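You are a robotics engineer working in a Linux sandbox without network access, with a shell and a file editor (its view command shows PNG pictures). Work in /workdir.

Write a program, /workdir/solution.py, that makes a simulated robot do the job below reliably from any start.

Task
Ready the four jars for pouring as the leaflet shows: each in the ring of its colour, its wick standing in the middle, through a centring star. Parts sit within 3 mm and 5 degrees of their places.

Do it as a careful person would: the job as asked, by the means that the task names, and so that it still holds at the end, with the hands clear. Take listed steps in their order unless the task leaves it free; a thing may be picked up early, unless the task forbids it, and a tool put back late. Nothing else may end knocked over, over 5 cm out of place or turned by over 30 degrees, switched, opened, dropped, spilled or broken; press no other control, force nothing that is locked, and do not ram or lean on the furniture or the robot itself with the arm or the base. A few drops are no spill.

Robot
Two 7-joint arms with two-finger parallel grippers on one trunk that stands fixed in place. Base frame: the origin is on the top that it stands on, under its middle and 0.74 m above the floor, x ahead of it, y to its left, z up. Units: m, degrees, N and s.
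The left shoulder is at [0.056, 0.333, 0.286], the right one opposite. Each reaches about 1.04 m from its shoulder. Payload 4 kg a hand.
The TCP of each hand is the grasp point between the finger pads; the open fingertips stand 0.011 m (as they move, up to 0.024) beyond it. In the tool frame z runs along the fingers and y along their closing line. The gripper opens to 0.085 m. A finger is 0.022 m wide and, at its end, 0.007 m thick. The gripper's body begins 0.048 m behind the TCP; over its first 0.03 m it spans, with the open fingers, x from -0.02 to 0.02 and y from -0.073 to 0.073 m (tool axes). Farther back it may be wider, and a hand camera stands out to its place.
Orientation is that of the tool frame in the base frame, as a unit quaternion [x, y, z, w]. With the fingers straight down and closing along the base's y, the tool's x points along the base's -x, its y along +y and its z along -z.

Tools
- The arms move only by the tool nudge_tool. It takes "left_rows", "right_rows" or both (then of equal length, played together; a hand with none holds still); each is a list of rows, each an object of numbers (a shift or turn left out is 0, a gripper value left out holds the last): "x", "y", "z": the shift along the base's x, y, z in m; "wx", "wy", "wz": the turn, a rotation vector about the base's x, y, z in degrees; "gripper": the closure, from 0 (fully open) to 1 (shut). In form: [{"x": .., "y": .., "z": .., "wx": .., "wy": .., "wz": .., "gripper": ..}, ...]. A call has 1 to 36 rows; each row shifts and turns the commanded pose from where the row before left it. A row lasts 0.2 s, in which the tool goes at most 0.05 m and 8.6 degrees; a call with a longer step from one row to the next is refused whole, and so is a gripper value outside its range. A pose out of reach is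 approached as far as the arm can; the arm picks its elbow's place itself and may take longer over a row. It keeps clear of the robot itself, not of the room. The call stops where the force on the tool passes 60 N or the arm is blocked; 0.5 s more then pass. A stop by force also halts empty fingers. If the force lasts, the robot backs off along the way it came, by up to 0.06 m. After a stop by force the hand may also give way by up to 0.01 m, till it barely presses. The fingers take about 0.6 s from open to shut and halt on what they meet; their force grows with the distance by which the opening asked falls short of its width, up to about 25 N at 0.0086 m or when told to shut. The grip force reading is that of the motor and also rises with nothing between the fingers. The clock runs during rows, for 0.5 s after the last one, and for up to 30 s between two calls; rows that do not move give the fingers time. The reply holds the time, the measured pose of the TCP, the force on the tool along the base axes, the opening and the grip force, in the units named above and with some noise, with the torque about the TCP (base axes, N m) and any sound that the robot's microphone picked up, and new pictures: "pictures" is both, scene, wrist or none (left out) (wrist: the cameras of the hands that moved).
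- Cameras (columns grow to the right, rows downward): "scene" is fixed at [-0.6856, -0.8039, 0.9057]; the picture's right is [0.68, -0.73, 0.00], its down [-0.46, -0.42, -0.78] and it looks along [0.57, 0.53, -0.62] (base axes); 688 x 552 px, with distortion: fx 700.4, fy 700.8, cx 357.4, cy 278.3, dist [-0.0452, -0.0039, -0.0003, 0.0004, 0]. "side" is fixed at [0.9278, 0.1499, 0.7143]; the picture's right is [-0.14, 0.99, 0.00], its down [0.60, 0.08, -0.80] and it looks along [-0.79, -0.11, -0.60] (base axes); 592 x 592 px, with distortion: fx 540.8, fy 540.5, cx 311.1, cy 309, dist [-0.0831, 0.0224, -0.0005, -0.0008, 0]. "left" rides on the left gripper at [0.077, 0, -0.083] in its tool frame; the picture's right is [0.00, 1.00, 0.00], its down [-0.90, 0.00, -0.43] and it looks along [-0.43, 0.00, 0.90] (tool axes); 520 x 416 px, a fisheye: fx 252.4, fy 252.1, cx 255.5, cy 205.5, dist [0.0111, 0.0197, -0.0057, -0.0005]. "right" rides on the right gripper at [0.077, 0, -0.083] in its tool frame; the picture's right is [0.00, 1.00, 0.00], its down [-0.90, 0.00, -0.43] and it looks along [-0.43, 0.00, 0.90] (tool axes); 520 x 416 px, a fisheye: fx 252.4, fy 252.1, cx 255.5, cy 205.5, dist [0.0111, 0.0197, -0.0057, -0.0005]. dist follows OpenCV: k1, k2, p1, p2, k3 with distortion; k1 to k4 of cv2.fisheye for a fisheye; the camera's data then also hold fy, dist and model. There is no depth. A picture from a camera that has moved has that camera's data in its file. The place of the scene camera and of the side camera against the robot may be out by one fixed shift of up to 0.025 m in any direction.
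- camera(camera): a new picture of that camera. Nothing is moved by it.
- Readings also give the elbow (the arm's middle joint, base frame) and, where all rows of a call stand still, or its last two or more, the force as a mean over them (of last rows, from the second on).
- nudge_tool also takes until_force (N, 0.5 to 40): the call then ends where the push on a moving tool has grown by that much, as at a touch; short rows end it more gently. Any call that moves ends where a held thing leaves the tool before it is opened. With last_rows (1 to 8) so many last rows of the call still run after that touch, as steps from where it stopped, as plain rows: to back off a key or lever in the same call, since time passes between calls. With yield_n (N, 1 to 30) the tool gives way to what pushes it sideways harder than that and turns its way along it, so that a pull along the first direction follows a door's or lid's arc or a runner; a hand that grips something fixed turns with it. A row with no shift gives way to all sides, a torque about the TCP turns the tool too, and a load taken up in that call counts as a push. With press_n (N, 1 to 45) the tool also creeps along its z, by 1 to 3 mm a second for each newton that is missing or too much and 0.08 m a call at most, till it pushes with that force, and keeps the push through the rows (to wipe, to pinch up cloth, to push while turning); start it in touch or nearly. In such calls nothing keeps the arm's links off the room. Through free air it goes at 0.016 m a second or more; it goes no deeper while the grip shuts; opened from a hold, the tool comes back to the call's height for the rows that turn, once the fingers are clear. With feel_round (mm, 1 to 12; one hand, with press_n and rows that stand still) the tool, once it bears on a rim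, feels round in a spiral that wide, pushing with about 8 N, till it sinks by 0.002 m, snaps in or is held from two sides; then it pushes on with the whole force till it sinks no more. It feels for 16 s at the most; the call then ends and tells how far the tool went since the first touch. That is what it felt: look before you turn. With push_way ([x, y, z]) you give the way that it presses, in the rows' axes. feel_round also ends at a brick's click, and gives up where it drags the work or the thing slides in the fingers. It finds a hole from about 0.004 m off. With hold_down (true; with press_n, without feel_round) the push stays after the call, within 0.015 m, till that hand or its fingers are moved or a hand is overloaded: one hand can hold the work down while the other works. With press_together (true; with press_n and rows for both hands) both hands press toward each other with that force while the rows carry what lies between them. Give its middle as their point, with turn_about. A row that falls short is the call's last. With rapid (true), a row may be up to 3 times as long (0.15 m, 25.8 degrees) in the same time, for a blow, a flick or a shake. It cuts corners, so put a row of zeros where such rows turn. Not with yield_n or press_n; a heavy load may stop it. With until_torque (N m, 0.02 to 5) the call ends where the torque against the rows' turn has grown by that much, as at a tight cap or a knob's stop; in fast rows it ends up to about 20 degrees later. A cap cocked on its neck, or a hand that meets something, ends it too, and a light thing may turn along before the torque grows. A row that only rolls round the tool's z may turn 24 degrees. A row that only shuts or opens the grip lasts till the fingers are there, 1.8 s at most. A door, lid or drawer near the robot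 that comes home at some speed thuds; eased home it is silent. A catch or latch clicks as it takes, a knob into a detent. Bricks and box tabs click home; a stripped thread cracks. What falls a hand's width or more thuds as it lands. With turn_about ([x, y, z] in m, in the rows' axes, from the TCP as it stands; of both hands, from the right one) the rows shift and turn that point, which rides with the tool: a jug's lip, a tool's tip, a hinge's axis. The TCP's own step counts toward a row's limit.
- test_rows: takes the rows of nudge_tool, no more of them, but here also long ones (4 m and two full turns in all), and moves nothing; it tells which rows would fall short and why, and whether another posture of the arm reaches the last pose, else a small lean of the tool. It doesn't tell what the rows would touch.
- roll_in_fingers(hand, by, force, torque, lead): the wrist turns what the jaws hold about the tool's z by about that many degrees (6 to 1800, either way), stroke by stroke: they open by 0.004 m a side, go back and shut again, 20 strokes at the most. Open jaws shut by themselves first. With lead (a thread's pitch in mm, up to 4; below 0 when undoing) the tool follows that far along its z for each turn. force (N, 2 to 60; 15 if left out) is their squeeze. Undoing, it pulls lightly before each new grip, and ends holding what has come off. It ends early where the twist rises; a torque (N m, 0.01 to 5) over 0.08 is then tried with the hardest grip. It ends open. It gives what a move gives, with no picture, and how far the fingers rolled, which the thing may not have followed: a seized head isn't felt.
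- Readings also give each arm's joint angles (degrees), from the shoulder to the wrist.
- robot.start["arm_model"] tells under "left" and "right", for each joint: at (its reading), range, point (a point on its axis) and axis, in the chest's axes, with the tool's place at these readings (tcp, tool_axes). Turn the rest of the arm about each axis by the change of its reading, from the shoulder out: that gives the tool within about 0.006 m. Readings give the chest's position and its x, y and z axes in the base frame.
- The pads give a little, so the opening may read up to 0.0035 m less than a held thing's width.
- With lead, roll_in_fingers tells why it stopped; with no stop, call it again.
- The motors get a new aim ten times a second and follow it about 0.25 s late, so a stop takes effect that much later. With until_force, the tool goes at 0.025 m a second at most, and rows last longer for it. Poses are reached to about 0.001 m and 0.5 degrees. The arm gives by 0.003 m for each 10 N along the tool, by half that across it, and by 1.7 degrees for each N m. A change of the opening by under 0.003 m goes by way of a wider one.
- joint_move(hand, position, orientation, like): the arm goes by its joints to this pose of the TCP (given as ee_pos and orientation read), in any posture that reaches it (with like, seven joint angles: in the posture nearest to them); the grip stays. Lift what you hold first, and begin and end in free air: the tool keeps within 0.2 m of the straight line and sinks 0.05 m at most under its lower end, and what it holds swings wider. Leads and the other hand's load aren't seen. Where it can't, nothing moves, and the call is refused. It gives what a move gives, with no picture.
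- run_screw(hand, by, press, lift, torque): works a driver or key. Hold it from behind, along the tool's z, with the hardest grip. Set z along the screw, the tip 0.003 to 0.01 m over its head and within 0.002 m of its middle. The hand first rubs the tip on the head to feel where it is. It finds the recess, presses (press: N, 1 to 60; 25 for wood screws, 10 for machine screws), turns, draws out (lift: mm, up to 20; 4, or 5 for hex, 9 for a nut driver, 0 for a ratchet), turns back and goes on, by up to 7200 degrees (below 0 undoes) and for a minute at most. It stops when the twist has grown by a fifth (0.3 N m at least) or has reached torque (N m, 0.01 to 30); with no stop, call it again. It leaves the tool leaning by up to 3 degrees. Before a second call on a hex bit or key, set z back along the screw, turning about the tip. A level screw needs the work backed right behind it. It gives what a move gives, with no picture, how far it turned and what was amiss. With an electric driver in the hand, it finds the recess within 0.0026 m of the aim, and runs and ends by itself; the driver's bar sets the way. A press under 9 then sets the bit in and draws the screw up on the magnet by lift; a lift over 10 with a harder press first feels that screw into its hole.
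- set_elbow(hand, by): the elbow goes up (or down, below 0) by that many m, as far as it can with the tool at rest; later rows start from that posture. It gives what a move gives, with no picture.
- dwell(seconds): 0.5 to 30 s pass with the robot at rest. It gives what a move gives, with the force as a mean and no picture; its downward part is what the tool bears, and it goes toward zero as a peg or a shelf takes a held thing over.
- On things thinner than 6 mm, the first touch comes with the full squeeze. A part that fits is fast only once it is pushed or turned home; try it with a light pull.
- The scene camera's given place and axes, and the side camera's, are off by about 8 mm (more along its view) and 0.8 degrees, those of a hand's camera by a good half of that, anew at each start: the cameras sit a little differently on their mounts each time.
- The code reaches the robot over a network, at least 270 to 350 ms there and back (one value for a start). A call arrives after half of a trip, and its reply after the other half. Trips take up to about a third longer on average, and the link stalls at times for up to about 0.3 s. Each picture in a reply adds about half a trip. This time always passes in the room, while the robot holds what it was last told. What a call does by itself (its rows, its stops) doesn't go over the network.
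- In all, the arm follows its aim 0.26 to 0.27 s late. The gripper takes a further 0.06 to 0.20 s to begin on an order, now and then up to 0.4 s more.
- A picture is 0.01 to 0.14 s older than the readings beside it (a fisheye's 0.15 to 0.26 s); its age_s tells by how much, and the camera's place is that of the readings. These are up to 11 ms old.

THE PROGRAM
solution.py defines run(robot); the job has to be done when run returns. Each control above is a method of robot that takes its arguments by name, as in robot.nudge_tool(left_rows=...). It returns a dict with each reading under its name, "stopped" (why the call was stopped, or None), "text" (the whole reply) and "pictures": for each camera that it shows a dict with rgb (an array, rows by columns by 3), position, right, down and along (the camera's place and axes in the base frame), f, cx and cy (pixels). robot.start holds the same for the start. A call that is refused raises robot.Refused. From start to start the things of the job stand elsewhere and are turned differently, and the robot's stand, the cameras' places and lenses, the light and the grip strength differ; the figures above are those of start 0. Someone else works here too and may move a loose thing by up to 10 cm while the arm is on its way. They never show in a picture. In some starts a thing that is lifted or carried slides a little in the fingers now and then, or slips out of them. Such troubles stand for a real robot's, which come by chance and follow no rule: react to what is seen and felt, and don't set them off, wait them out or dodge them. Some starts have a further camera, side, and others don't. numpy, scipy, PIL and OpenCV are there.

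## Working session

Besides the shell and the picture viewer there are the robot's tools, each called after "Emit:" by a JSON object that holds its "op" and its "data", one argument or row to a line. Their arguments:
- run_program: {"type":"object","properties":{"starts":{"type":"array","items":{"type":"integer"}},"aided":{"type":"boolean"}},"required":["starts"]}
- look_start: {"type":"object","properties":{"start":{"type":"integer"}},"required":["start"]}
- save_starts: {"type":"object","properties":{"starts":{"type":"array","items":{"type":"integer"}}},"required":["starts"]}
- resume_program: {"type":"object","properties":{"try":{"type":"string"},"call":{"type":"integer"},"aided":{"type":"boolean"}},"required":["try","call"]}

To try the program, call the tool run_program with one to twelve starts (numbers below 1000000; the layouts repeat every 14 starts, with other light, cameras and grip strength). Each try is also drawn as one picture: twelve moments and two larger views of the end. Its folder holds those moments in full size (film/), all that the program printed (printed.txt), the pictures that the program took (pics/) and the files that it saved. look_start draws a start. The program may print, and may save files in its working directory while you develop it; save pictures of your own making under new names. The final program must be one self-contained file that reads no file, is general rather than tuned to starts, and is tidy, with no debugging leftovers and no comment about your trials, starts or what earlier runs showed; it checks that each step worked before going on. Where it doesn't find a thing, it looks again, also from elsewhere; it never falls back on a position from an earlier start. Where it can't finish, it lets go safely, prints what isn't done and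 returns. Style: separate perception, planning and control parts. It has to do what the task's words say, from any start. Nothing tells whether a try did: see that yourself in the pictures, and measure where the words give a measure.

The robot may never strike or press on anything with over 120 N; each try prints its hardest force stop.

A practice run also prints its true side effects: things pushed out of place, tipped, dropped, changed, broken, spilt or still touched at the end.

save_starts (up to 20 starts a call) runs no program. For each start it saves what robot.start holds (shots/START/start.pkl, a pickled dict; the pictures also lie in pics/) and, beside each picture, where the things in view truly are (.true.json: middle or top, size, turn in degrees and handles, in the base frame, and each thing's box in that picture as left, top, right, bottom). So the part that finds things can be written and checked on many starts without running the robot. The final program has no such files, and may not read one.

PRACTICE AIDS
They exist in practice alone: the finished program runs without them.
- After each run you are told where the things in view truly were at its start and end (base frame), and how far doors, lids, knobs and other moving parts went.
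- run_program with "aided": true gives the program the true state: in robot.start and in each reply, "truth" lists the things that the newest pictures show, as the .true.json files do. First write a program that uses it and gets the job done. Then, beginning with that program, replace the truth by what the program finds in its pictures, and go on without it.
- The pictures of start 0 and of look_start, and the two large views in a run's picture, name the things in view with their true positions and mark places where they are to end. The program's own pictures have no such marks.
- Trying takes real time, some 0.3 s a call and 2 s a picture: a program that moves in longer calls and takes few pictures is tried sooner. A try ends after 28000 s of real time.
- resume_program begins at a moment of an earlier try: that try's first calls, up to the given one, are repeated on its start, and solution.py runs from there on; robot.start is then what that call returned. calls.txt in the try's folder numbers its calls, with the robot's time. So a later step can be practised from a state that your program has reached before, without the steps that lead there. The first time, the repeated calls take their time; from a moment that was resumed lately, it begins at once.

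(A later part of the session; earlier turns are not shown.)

```bash
cd /workdir && wc -l dev/*.py && cat dev/p0_head.py dev/p1_perception.py
```

```text
   92 dev/aided_job.py
   12 dev/cam.py
   13 dev/data.py
   22 dev/e1.py
   34 dev/e2.py
   11 dev/e3.py
    9 dev/ed.py
   41 dev/ev.py
   32 dev/fake.py
   70 dev/log.py
  138 dev/p0_head.py
  446 dev/p1_perception.py
  246 dev/p2_planning.py
  141 dev/p3_control.py
  385 dev/p4_job.py
   34 dev/x_drops.py
   65 dev/xlib.py
 1791 total
"""Readies four candle jars for pouring: jars into their rings, wicks into the jars, stars over the wicks.

Perception fits models of the parts to the pictures, planning chooses grasps and clear routes,
control drives one arm, and the job ties them together and checks every step.
Lengths are in metres, angles in degrees, and places in the base frame unless a name says otherwise.
"""
import re
from collections import Counter
from contextlib import suppress
from dataclasses import dataclass, field, replace
from itertools import islice

import cv2
import numpy as np
from scipy.optimize import linear_sum_assignment
from scipy.sparse.csgraph import dijkstra
from scipy.spatial.transform import Rotation

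# ======================================================================================
# Dimensions and geometry
# ======================================================================================

COLOURS = ("red", "orange", "green", "blue")        # along the jig's x, as on the leaflet
RING_PITCH, RING_INNER, RING_OUTER = 0.082, 0.028, 0.034
PLATE_TOP, RING_LIP, RING_TOP = 0.014, 0.0245, 0.026
BOARD_RADIUS, BOARD_TOP = 0.185, 0.009              # the boards that the parts wait on, to their corners
JAR_RADIUS, JAR_BORE, JAR_HEIGHT, JAR_FLOOR = 0.0268, 0.0242, 0.062, 0.007
WICK_HEIGHT, WICK_RADIUS, TAB_RADIUS, TAB_HEIGHT = 0.095, 0.0013, 0.0098, 0.002
STAR_HEIGHT, STAR_RADIUS, HUB_RADIUS, HOLE_RADIUS = 0.026, 0.0335, 0.009, 0.0021
LUG_HEIGHT, SPOKE_TOP, SPOKE_HALF = 0.008, 0.012, 0.0035
SPOKES = (90.0, 210.0, 330.0)                       # the leaflet has one spoke square across the jig
HEIGHT = {"jar": JAR_HEIGHT, "wick": WICK_HEIGHT, "star": STAR_HEIGHT}
GRIP_WIDTH = {"jar": 2 * JAR_RADIUS, "wick": 2 * WICK_RADIUS, "star": 2 * HUB_RADIUS}

FULL_OPENING, FINGER_HALF = 0.085, 0.011
UPPER_ARM, FOREARM, HAND_LENGTH = 0.421, 0.314, 0.3095
CAMERA_IN_TOOL = np.array([0.077, 0.0, -0.083])
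UP = np.array([0.0, 0.0, 1.0])


def wrap(angle, period=360.0):
    return (angle + period / 2) % period - period / 2


def unit(v):
    return v / (np.linalg.norm(v, axis=-1, keepdims=True) + 1e-12)


def toward(angle):
    """Level unit vectors at these headings."""
    a = np.radians(angle)
    return np.stack([np.cos(a), np.sin(a), np.zeros_like(a)], -1)


def bearing(v):
    return np.degrees(np.arctan2(v[..., 1], v[..., 0]))


def level_distance(a, b):
    return np.linalg.norm((a - b)[..., :2], axis=-1)


def turn(rotation_vector):
    return Rotation.from_rotvec(np.array(rotation_vector, float), degrees=True).as_matrix()


def yawed(angle):
    return turn(np.multiply.outer(angle, UP))


def turn_between(start, end):
    return Rotation.from_matrix(end @ start.T).as_rotvec(degrees=True)


def tool_axes(heading, lean):
    """Tool axes (columns) with the camera's side toward `heading` and the fingers leaning that way by `lean`."""
    heading, lean = np.broadcast_arrays(heading, lean)
    out, t = toward(heading), np.radians(lean)[..., None]
    x, z = out * np.cos(t) + UP * np.sin(t), out * np.sin(t) - UP * np.cos(t)
    return np.stack([x, np.cross(z, x), z], -1)


def fingertip(opening):
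    """How far the fingertips stand beyond the TCP."""
    return np.sqrt(0.057 ** 2 - (opening / 2 - 0.006) ** 2) - 0.0327


def segment_distance(points, a, b):
    along = np.clip((points - a) @ (b - a) / ((b - a) @ (b - a) + 1e-12), 0, 1)
    return np.linalg.norm(points - a - along[..., None] * (b - a), axis=-1)


@dataclass(eq=False)
class Part:
    """A jar, wick or star (origin: the middle of its foot, z along its axis), or the jig."""
    kind: str
    pos: np.ndarray
    axes: np.ndarray = field(default_factory=lambda: np.eye(3))
    colour: str = ""
    score: float = 0.0

    @property
    def yaw(self):
        return float(bearing(self.axes[:, 0]))

    @property
    def tilt(self):
        return float(np.degrees(np.arccos(np.clip(self.axes[2, 2], -1, 1))))

    @property
    def middle(self):
        return self.at(HEIGHT[self.kind] / 2)

    def at(self, height):
        return self.pos + self.axes[:, 2] * height

    def seen_from(self, origin, axes):
        return replace(self, pos=(self.pos - origin) @ axes, axes=axes.T @ self.axes)

    def carried_by(self, origin, axes):
        return replace(self, pos=origin + axes @ self.pos, axes=axes @ self.axes)


def ring_centre(jig, colour):
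    """The middle of a ring, on the jig's plate."""
    return jig.at(PLATE_TOP) + jig.axes[:, 0] * RING_PITCH * (COLOURS.index(colour) - 1.5)


def hold_point(part):
    """The point of a part's axis that goes between the pads."""
    standing = {"jar": 0.043, "wick": 0.077, "star": 0.019}
    return part.at(standing[part.kind]) if part.tilt < 45 else part.middle


class Setback(Exception):
    """A step did not work out."""


# ======================================================================================
# Perception
# ======================================================================================

PLAN_STEP, PLAN_REACH = 0.005, 1.2  # of the pictures that are redrawn as seen from above
RING_HUES = {"red": 25, "orange": 62, "green": 190, "blue": 250}
BOARD_HUE = 220
JAR_TINTS = {"red": (0.27, 0.05, 0), "orange": (0.03, 0.13, 0), "green": (-0.26, -0.1, 0), "blue": (-0.11, -0.21, 0)}
FOUND = {"jar": 0.58, "wick": 0.45, "star": 0.42, "ring": 0.5, "jig": 0.55}    # least agreement, anywhere
PRESENT = 0.28                                                                 # and where a thing is expected
FALLEN = {"jar": [(90, 0)], "wick": [(95, 0)], "star": []}                     # tilt and roll


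def edge_field(image):
    """Thin colour edges as (cos, sin) of twice their normal's angle, about 1 long wherever an edge is distinct."""
    gx, gy = (cv2.Scharr(image, cv2.CV_32F, *order, scale=1 / 32) for order in ((1, 0), (0, 1)))
    a, b = (gx * gx - gy * gy).sum(2), 2 * (gx * gy).sum(2)
    power = np.hypot(a, b)
    angle = np.arctan2(b, a) / 2
    rows, columns = np.indices(power.shape, np.float32)
    crest = np.ones(power.shape, bool)
    for side in (-1, 1):
        crest &= power >= cv2.remap(power, columns + side * np.cos(angle), rows + side * np.sin(angle), cv2.INTER_LINEAR)
    return np.dstack([a, b]) * (crest / (power + 0.018 ** 2))[..., None]


def spread(edges, blur):
    soft = cv2.GaussianBlur(edges, (0, 0), blur) * np.float32(2.5 * blur)
    return soft / np.maximum(1, np.linalg.norm(soft, axis=2, keepdims=True)) ** 0.7


def pick_pixels(image, pixels):
    flat = np.asarray(pixels, np.float32).reshape(-1, pixels.shape[-2], 2)
    return cv2.remap(image, flat, None, cv2.INTER_LINEAR).reshape(pixels.shape[:-1] + image.shape[2:])


class View:
    """A picture with its camera. For a hand camera, `tool` is the TCP's place, its axes and the opening."""

    def __init__(self, picture, mount=None, tool=None):
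        self.picture, self.tool = picture, tool
        self.rgb = np.ascontiguousarray(picture["rgb"][..., :3], np.uint8)
        self.eye = np.array(picture["position"], float)
        self.axes = np.array([picture["right"], picture["down"], picture["along"]], float).T
        self._fields = {}
        if tool:
            self.remount(mount)
        red, green, blue = np.moveaxis(np.log(self.rgb + np.float32(25)), 2, 0)
        self.shades = np.dstack([(red + green + blue) / 3, red - green, (red + green) / 2 - blue])
        self.visible = self._unhidden()

    def remount(self, mount):
        """Puts the camera on the tool; `mount` is its place and rotation vector in the tool frame."""
        origin, axes, _ = self.tool
        self.eye, self.axes = origin + axes @ mount[:3], axes @ turn(mount[3:])

    def _unhidden(self):
        mask = np.pad(np.ones(np.subtract(self.rgb.shape[:2], 6), np.float32), 3)
        if self.tool:
            origin, axes, opening = self.tool
            rows, columns = np.indices(mask.shape)
            mask[np.hypot(columns - self.picture["cx"], rows - self.picture["cy"]) > 1.06 * self.picture["f"]] = 0
            half, tip = opening / 2, fingertip(opening)
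            sections = [(0.012, half, half + 0.012, tip + 0.001), (0.012, half, half + 0.017, tip - 0.034),
                        (0.02, half, half + 0.032, tip - 0.038), (0.022, 0.004, half + 0.06, -0.06),
                        (0.04, 0, 0.09, -0.064), (0.04, 0, 0.09, -0.08)]
            for side in (-1, 1):
                for pair in zip(sections, sections[1:]):
                    corners = [(x, side * y, z) for wide, *ys, z in pair for x in (-wide, wide) for y in ys]
                    pixels = self.project(origin + np.array(corners) @ axes.T).round().astype(np.int32)
                    cv2.fillConvexPoly(mask, cv2.convexHull(pixels), 0)
        return mask

    def project(self, points):
        picture, k = self.picture, np.float32(self.picture["dist"])
        x, y, z = np.moveaxis(np.float32(points - self.eye) @ np.float32(self.axes), -1, 0)
        if picture["model"] == "fisheye":
            radius = np.sqrt(x * x + y * y + 1e-12)
            angle = np.arctan2(radius, z)
            s = angle * angle
            scale = angle * (1 + s * (k[0] + s * (k[1] + s * (k[2] + s * k[3])))) / radius
            scale = np.where(angle < 1.6, scale, 3 / radius)
        else:
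            z = np.maximum(z, 0.01)
            s = np.minimum((x * x + y * y) / (z * z), 1.2)
            scale = (1 + s * (k[0] + s * (k[1] + s * k[4]))) / z
        return np.stack([x * scale * picture["f"] + picture["cx"], y * scale * picture["fy"] + picture["cy"]], -1)

    def sees(self, points):
        return pick_pixels(self.visible, self.project(np.atleast_2d(points))) > 0.5

    def shows(self, part, within):
        points = part.pos + OUTLINES[part.kind][:, :3] @ part.axes.T
        return np.linalg.norm(part.pos - self.eye) < within and self.sees(points).mean() > 0.9

    def edges(self, blur):
        """The edge field at twice the picture's resolution, spread by `blur` pixels, with the visible area."""
        if not self._fields:
            large = cv2.GaussianBlur(cv2.resize(self.shades, None, fx=2, fy=2, interpolation=cv2.INTER_CUBIC), (0, 0), 1.1)
            self._fields[0] = edge_field(2 * large)
        if blur not in self._fields:
            visible = cv2.resize(self.visible, None, fx=2, fy=2)[..., None]
            self._fields[blur] = np.dstack([spread(self._fields[0] * visible, 2 * blur) * visible, visible])
        return self._fields[blur]

    def tints(self, points):
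        """The colours at points as level vectors (direction: hue, length: strength), without the camera's cast."""
        pixels = self.project(points)
        lit = self.shades[(self.visible > 0) & (self.shades[..., 0] > np.log(110))][::7, 1:]
        cast = np.zeros(2)
        for width in (0.3, 0.2, 0.15):
            cast = np.median(np.vstack([cast, lit[np.linalg.norm(lit - cast, axis=1) < width]]), axis=0)
        tints = (pick_pixels(self.shades, pixels)[..., 1:] - cast) * pick_pixels(self.visible, pixels)[..., None]
        return tints @ np.eye(2, 3)


def lattice(centre, reach, step):
    ticks = np.arange(-round(reach / step), round(reach / step) + 1) * step
    x, y = np.meshgrid(ticks, ticks)
    return centre + np.dstack([x, y, 0 * x])


def likeness(tints, hue, least, most=9.0):
    """From 0 to 1: whether tints have this hue, with a strength in the range."""
    strength = np.linalg.norm(tints, axis=-1)
    near = np.clip(2 - np.abs(wrap(bearing(tints) - hue)) / 20, 0, 1)
    return np.float32(near * np.clip(2 * strength / least - 1, 0, 1) * np.clip(4 - 3 * strength / most, 0, 1))


def mean_round(plan, inner, outer):
    radius = np.linalg.norm(lattice(0, outer, PLAN_STEP), axis=-1)
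< truncated lines 310-327 >
..."""
    points = lattice(UP * RING_LIP, PLAN_REACH, PLAN_STEP)
    tints = view.tints(points)
    plans = [likeness(tints, RING_HUES[colour], 0.35) for colour in COLOURS]
    rings = [np.clip(mean_round(plan, RING_INNER - 0.001, RING_OUTER + 0.001) - 1.5 * mean_round(plan, 0, 0.012), 0, 0.6)
             for plan in plans]
    best = Part("jig", np.zeros(3))
    for yaw in range(0, 360, 3):
        shifts = np.outer(1.5 - np.arange(4), toward(yaw)[1::-1] * RING_PITCH / PLAN_STEP).round().astype(int)
        match = sum(np.roll(ring, shift, (0, 1)) for ring, shift in zip(rings, shifts)) / 2.4
        if match.max() > best.score:
            place = points[np.unravel_index(match.argmax(), match.shape)] * [1, 1, 0]
            best = Part("jig", place, yawed(yaw), score=float(match.max()))
    return best


# An outline is an array of rows [point, tangent, bulge, wall]. The edge is seen `bulge` to the side of the
# point, square to the tangent and the line of sight, which gives the silhouette of round things. Where the
# wall under the edge (on the tangent's right) faces the camera, the outline drops to that wall's foot.

def circle(radius, height, count, x=0.0, wall=0.0, sense=1):
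    angles = np.arange(count) * 360 / count
    return np.column_stack([toward(angles) * radius + [x, 0, height], toward(angles + 90 * sense),
                            np.tile([0, wall], (count, 1))])


def line(start, end, count, bulge=0.0):
    points = np.linspace(start, end, count)
    return np.column_stack([points, np.tile([*unit(np.subtract(end, start)), bulge, 0], (count, 1))])


def flanks(radius, low, high, count):
    return np.vstack([line(UP * low, UP * high, count, side * radius) for side in (-1, 1)])


def spokes(height):
    lines = []
    for out, side in ((toward(a), toward(a + 90) * SPOKE_HALF) for a in SPOKES):
        root, end = out * 0.014 + UP * height, out * STAR_RADIUS + UP * height
        lines += [line(root + s, end - out * 0.001 + s, 7) for s in (side, -side)]
        lines.append(line(end - 0.6 * side, end + 0.6 * side, 3))
    return np.vstack(lines)


def ring(x):
    return np.vstack([circle(RING_OUTER, RING_TOP, 32, x, RING_TOP - PLATE_TOP),
                      circle(RING_INNER, RING_LIP, 32, x, RING_LIP - PLATE_TOP, sense=-1)])


OUTLINES = {
    "jar": np.vstack([circle(JAR_RADIUS, JAR_HEIGHT, 40), circle(JAR_BORE, JAR_HEIGHT, 40),
                      flanks(JAR_RADIUS, 0.015, JAR_HEIGHT - 0.004, 12)]),
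    "wick": np.vstack([circle(TAB_RADIUS, TAB_HEIGHT / 2, 28), flanks(WICK_RADIUS, 0.012, WICK_HEIGHT - 0.002, 18),
                       circle(WICK_RADIUS, WICK_HEIGHT, 6)]),
    "star": np.vstack([spokes(SPOKE_TOP), circle(HUB_RADIUS, STAR_HEIGHT - 0.0005, 20),
                       circle(HOLE_RADIUS, STAR_HEIGHT, 10)]),
    "tab": circle(TAB_RADIUS, TAB_HEIGHT / 2, 28),
    "wick tip": np.vstack([flanks(WICK_RADIUS, WICK_HEIGHT - 0.019, WICK_HEIGHT - 0.002, 8),
                           circle(WICK_RADIUS, WICK_HEIGHT, 6)]),
    "ring": ring(0.0),
    "jig": np.vstack([ring((i - 1.5) * RING_PITCH) for i in range(4)]),
}
HULLS = {
    "jar": np.vstack([circle(JAR_RADIUS, height, 24) for height in (0, JAR_HEIGHT)])[:, :3],
    "wick": np.vstack([circle(TAB_RADIUS, 0, 24), circle(WICK_RADIUS, WICK_HEIGHT, 8)])[:, :3],
    "star": np.vstack([spokes(0), spokes(SPOKE_TOP), circle(HUB_RADIUS, STAR_HEIGHT, 24)])[:, :3],
}


def traced(view, outline, positions, axes):
    """An outline's pixels, and its directions there, for many poses."""
    points = positions[:, None] + outline[:, :3] @ np.swapaxes(axes, 1, 2)
    tangents = outline[:, 3:6] @ np.swapaxes(axes, 1, 2)
    if outline[:, 6].any():
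        points = points + outline[:, 6:7] * unit(np.cross(tangents, points - view.eye))
    if outline[:, 7].any():
        up = axes[:, None, :, 2]
        points = points - up * outline[:, 7:] * ((np.cross(tangents, up) * (view.eye - points)).sum(-1, keepdims=True) > 0)
    pixels = view.project(points)
    return pixels, view.project(points + 0.001 * tangents) - pixels


def agreement(views, outline, positions, axes, blur):
    """How well the views' edges follow an outline at each pose: about 0 by chance and 1 at best."""
    total, seen = 0, 0
    for view in views:
        pixels, ways = traced(view, outline, positions, axes)
        a, b, visible = np.moveaxis(pick_pixels(view.edges(blur), 2 * pixels + 0.5), -1, 0)
        u, v = np.moveaxis(ways, -1, 0)
        total -= ((a * (u * u - v * v) + b * 2 * u * v) / (u * u + v * v + 1e-6)).sum(1)
        seen += visible.sum(1)
    return total / np.maximum(seen, 0.7 * len(outline) * len(views))


def score(views, part, outline=None):
    outline = OUTLINES[part.kind] if outline is None else outline
    return float(agreement(views, outline, part.pos[None], part.axes[None], 0.8)[0])


def freedoms(shift, lift=0.0, tilt=0.0, spin=0.0):
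    """The ways in which a fit may move a part: rows of [shift, turn], each of its likely size."""
    sizes = np.array([shift, shift, lift, tilt, tilt, spin])
    return np.diag(sizes)[sizes > 0]


def fit(views, part, ways, outline=None, effort=1):
    """Moves a part along the given freedoms, turning about a point on its axis, till it best fits the views."""
    outline = OUTLINES[part.kind] if outline is None else outline
    pivot = outline[:, 2].mean()
    random = np.random.default_rng(0)

    def placed(amounts):
        moves = amounts @ ways
        axes = turn(moves[:, 3:]) @ part.axes
        return part.at(pivot) + moves[:, :3] - axes[:, :, 2] * pivot, axes

    count = effort * (25 * len(ways) ** 2 // 2 + 20)
    best, scatter = np.zeros(len(ways)), np.eye(len(ways))
    for number, blur in enumerate((2.0, 2.0, 2.0, 0.8, 0.8, 0.8, 0.8)):
        amounts = np.vstack([best, random.multivariate_normal(best, scatter, count * (1 if number else 3))])
        amounts = amounts[np.abs(amounts).max(1) <= 3]
        elite = amounts[np.argsort(-agreement(views, outline, *placed(amounts), blur))[:count // 8]]
        weights = np.arange(len(elite), 0, -1.0) ** 2
        best = np.average(elite, axis=0, weights=weights) if blur < 1 else elite[0]
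        scatter = np.atleast_2d(np.cov(elite.T, aweights=weights)) + 0.06 * scatter
    positions, axes = placed(best[None])
    part = replace(part, pos=positions[0], axes=axes[0])
    return replace(part, score=score(views, part, outline))


def resting(kind, tilt=0.0, roll=0.0):
    """A part on the plane z = 0, leaning along x by `tilt`, with the middle of its outline over the origin."""
    axes = turn([0, tilt, 0]) @ yawed(roll)
    lowest = (HULLS[kind] @ axes[2]).min()
    return Part(kind, -axes[:, 2] * [1, 1, 0] * OUTLINES[kind][:, 2].mean() - UP * lowest, axes)


def search(view, model, centre, reach, count, outline=None):
    """The likeliest places and headings, in one view, of a part that rests like the model near `centre`."""
    places = lattice(centre, reach, 0.003).reshape(-1, 3)
    places = places[level_distance(places, centre) <= reach]
    places = places[view.sees(places)]
    if not len(places):
        return []
    outline = OUTLINES[model.kind] if outline is None else outline
    yaws = np.arange(*((0, 360, 6) if model.tilt > 1 else {"star": (0, 120, 12), "jig": (-40, 41, 2)}.get(model.kind, [1])))
    scores = np.array([agreement([view], outline[::3], places + spin @ model.pos, (spin @ model.axes)[None], 2.0)
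                       for spin in yawed(yaws)])
    found = []
    for _ in range(count):
        i, j = np.unravel_index(scores.argmax(), scores.shape)
        scores[:, level_distance(places, places[j]) < 0.012] = -1
        found.append(fit([view], model.carried_by(places[j], yawed(yaws[i])), freedoms(0.002, spin=4 * (len(yaws) > 1)), outline))
    return found


def overlap(part, other):
    return level_distance(part.middle, other.middle) < (GRIP_WIDTH[part.kind] + GRIP_WIDTH[other.kind]) / 3 + 0.016


def has_gone(views, part):
    """Whether the views that would show a part no longer do."""
    views = [view for view in views if view.shows(part, 0.33)]
    return bool(views) and all(fit([view], part, freedoms(0.001)).score < PRESENT for view in views)


def distinct(parts):
    """The parts, best first, without those that would overlap a better one."""
    kept = []
    for part in sorted(parts, key=lambda p: -p.score):
        if not any(overlap(part, other) for other in kept):
            kept.append(part)
    return kept


def calibrate(views, marks, stated):
    """The hand camera's mount that brings the sightings of standing marks in all views together."""
    mount = np.zeros(6)
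    sizes = np.array([0.004, 0.004, 0.006, 0.5, 0.5, 0.5] + [0.01] * 2 * len(marks))
    heights = [OUTLINES[mark.kind][:, 2].mean() for mark in marks]
    for doubt in (0.004, 0.001):
        sightings = []
        for view in views:
            seen = {i: fit([view], mark, freedoms(doubt, spin=2 * (mark.kind == "star")))
                    for i, mark in enumerate(marks) if view.shows(mark, 0.48)}
            sure = [i for i in seen if seen[i].score > FOUND[marks[i].kind]]
            sightings.append((view, sure, view.project(np.reshape([seen[i].at(heights[i]) for i in sure], (-1, 3)))))
        points = np.array([mark.at(height) for mark, height in zip(marks, heights)])

        def misses(x):
            for view in views:
                view.remount(stated + x[:6])
            moved = points + x[6:].reshape(-1, 2) @ np.eye(2, 3)
            return np.vstack([view.project(moved[sure]) - pixels for view, sure, pixels in sightings]).ravel()

        x = np.concatenate([mount, np.zeros(2 * len(marks))])
        for noise in (8, 3, 1, 0.5, 0.5, 0.5):
            miss = misses(x)
            slopes = np.array([misses(x + step) - miss for step in np.diag(sizes)])
            weighted = slopes * 2 / (noise ** 2 + miss ** 2)
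            x -= sizes * np.linalg.solve(weighted @ slopes.T + np.eye(len(x)), weighted @ miss + x / sizes)
        mount, agreeing = x[:6], (np.abs(misses(x)) < 1).sum() // 2
        marks = [replace(mark, pos=mark.pos + [*shift, 0]) for mark, shift in zip(marks, x[6:].reshape(-1, 2))]
    return stated + mount, agreeing - len(marks)


def locate(views, guess, eye):
    """Where a part that was seen from `eye` really is: upright on a level surface if that fits, or else any way round."""
    spin = 3 * (guess.kind == "star" or guess.tilt > 1)
    height = OUTLINES[guess.kind][:, 2].mean()
    loose = fit(views, guess, np.vstack([freedoms(0.001, 0, 5, spin), [*unit(guess.at(height) - eye) * 0.006, 0, 0, 0]]))
    if guess.tilt > 1:
        return loose
    foot = loose.at(height) - UP * height
    upright = max((fit(views, replace(guess, pos=np.append(foot[:2], z)), freedoms(0.0015, spin=spin))
                   for z in (guess.pos[2], 0.0, PLATE_TOP)), key=lambda part: part.score + 0.03 * np.isclose(part.pos[2], guess.pos[2]))
    apart = loose.tilt > 4 or abs(loose.pos[2] - upright.pos[2]) > 0.004
    return loose if apart and loose.score > upright.score + 0.08 else upright


def rim_tint(views, jar):
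    rim = jar.pos + circle((JAR_RADIUS + JAR_BORE) / 2, JAR_HEIGHT, 60)[:, :3] @ jar.axes.T
    return np.median(np.vstack([view.tints(rim)[view.sees(rim)] for view in views]), axis=0)


def name_colours(views, jars, colours):
    """The jars, each with that one of the colours which suits its rim."""
    tints = np.reshape([rim_tint(views, jar) for jar in jars], (-1, 1, 3))
    misfit = ((tints - np.reshape([JAR_TINTS[colour] for colour in colours], (-1, 3))) ** 2).sum(-1)
    return [replace(jars[i], colour=colours[j]) for i, j in zip(*linear_sum_assignment(misfit)) if misfit[i, j] < 0.06]


def find_parts(views, models, centre, reach):
    """The parts near `centre` that rest like one of the models and that the views agree on."""
    found = []
    for model in models:
        eyes = {guess: view.eye for view in views for guess in search(view, model, centre, reach, 8) if guess.score > 0.33}
        found += [locate(views, guess, eyes[guess]) for guess in distinct(eyes)]
    return distinct(part for part in found if part.score > FOUND[part.kind]
                    and (part.kind != "wick" or score(views, part, OUTLINES["tab"]) > PRESENT))


def spot_layout(views):
    """The jig and the boards beside it, roughly; the last view counts most."""
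    jigs = [spot_jig(view) for view in views]
    jig = jigs[-1] if jigs[-1].score > 0.8 else max(jigs, key=lambda jig: jig.score)
    if jig.score < 0.55:
        return None, spot_boards(views)[:2]
    return jig, [board for board in spot_boards(views) if level_distance(board.pos, jig.pos) < 0.65][:2]


def jig_outline(filled):
    """The jig's outline when jars stand in the rings of these colours."""
    return np.vstack([OUTLINES["jar" if colour in filled else "ring"]
                      + np.pad([(i - 1.5) * RING_PITCH, 0, PLATE_TOP * (colour in filled)], (0, 5))
                      for i, colour in enumerate(COLOURS)])


def see_in_place(view, goal, jar):
    """The part near its goal, measured against its jar's rim; a star counts only with a wick standing out of it."""
    rim = fit([view], jar, freedoms(0.0015))
    if goal.kind == "jar":
        return rim
    part = fit([view], goal, freedoms(0.002, spin=4 * (goal.kind == "star")))
    scores = [part.score, rim.score]
    if goal.kind == "star":
        wick = Part("wick", np.append(part.pos[:2], jar.at(JAR_FLOOR)[2]))
        scores.append(fit([view], wick, freedoms(0.0006), OUTLINES["wick tip"]).score)
    return replace(part, pos=part.pos + jar.pos - rim.pos, score=min(scores))


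class Grip:
    """How a part sits in the fingers. So close to the camera only changes are trusted, against the first view."""

    def __init__(self, view, part):
        origin, axes, _ = view.tool
        self.origin = part
        centred = replace(part, pos=part.pos - axes[:, 1] * ((hold_point(part) - origin) @ axes[:, 1]))
        seen = fit([view], centred, freedoms(0.0013, 0.001, spin=4 * (part.kind == "star")), effort=5)
        if seen.score < PRESENT:
            seen = centred
        self.bias = (seen.pos - centred.pos) @ axes
        self.part = replace(centred, axes=seen.axes).seen_from(origin, axes)

    def follow(self, view):
        """Takes up the simplest slip between the pads that explains the view."""
        origin, axes, _ = view.tool
        origin = origin + axes @ self.bias
        expected = self.part.carried_by(origin, axes)
        slide = np.pad([axes[:, 0] * 0.002, UP * HEIGHT[expected.kind] / 10], ((0, 0), (0, 3)))
        swing = np.vstack([slide, [0, 0, 0, *axes[:, 1] * 6]])
        options = [replace(expected, score=score([view], expected))]
        options += [fit([view], expected, ways, effort=3) for ways in (slide, swing)]
        best = options[np.argmax([option.score - 0.08 * i for i, option in enumerate(options)])]
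        if best.score > PRESENT:
            self.part = best.seen_from(origin, axes)
```

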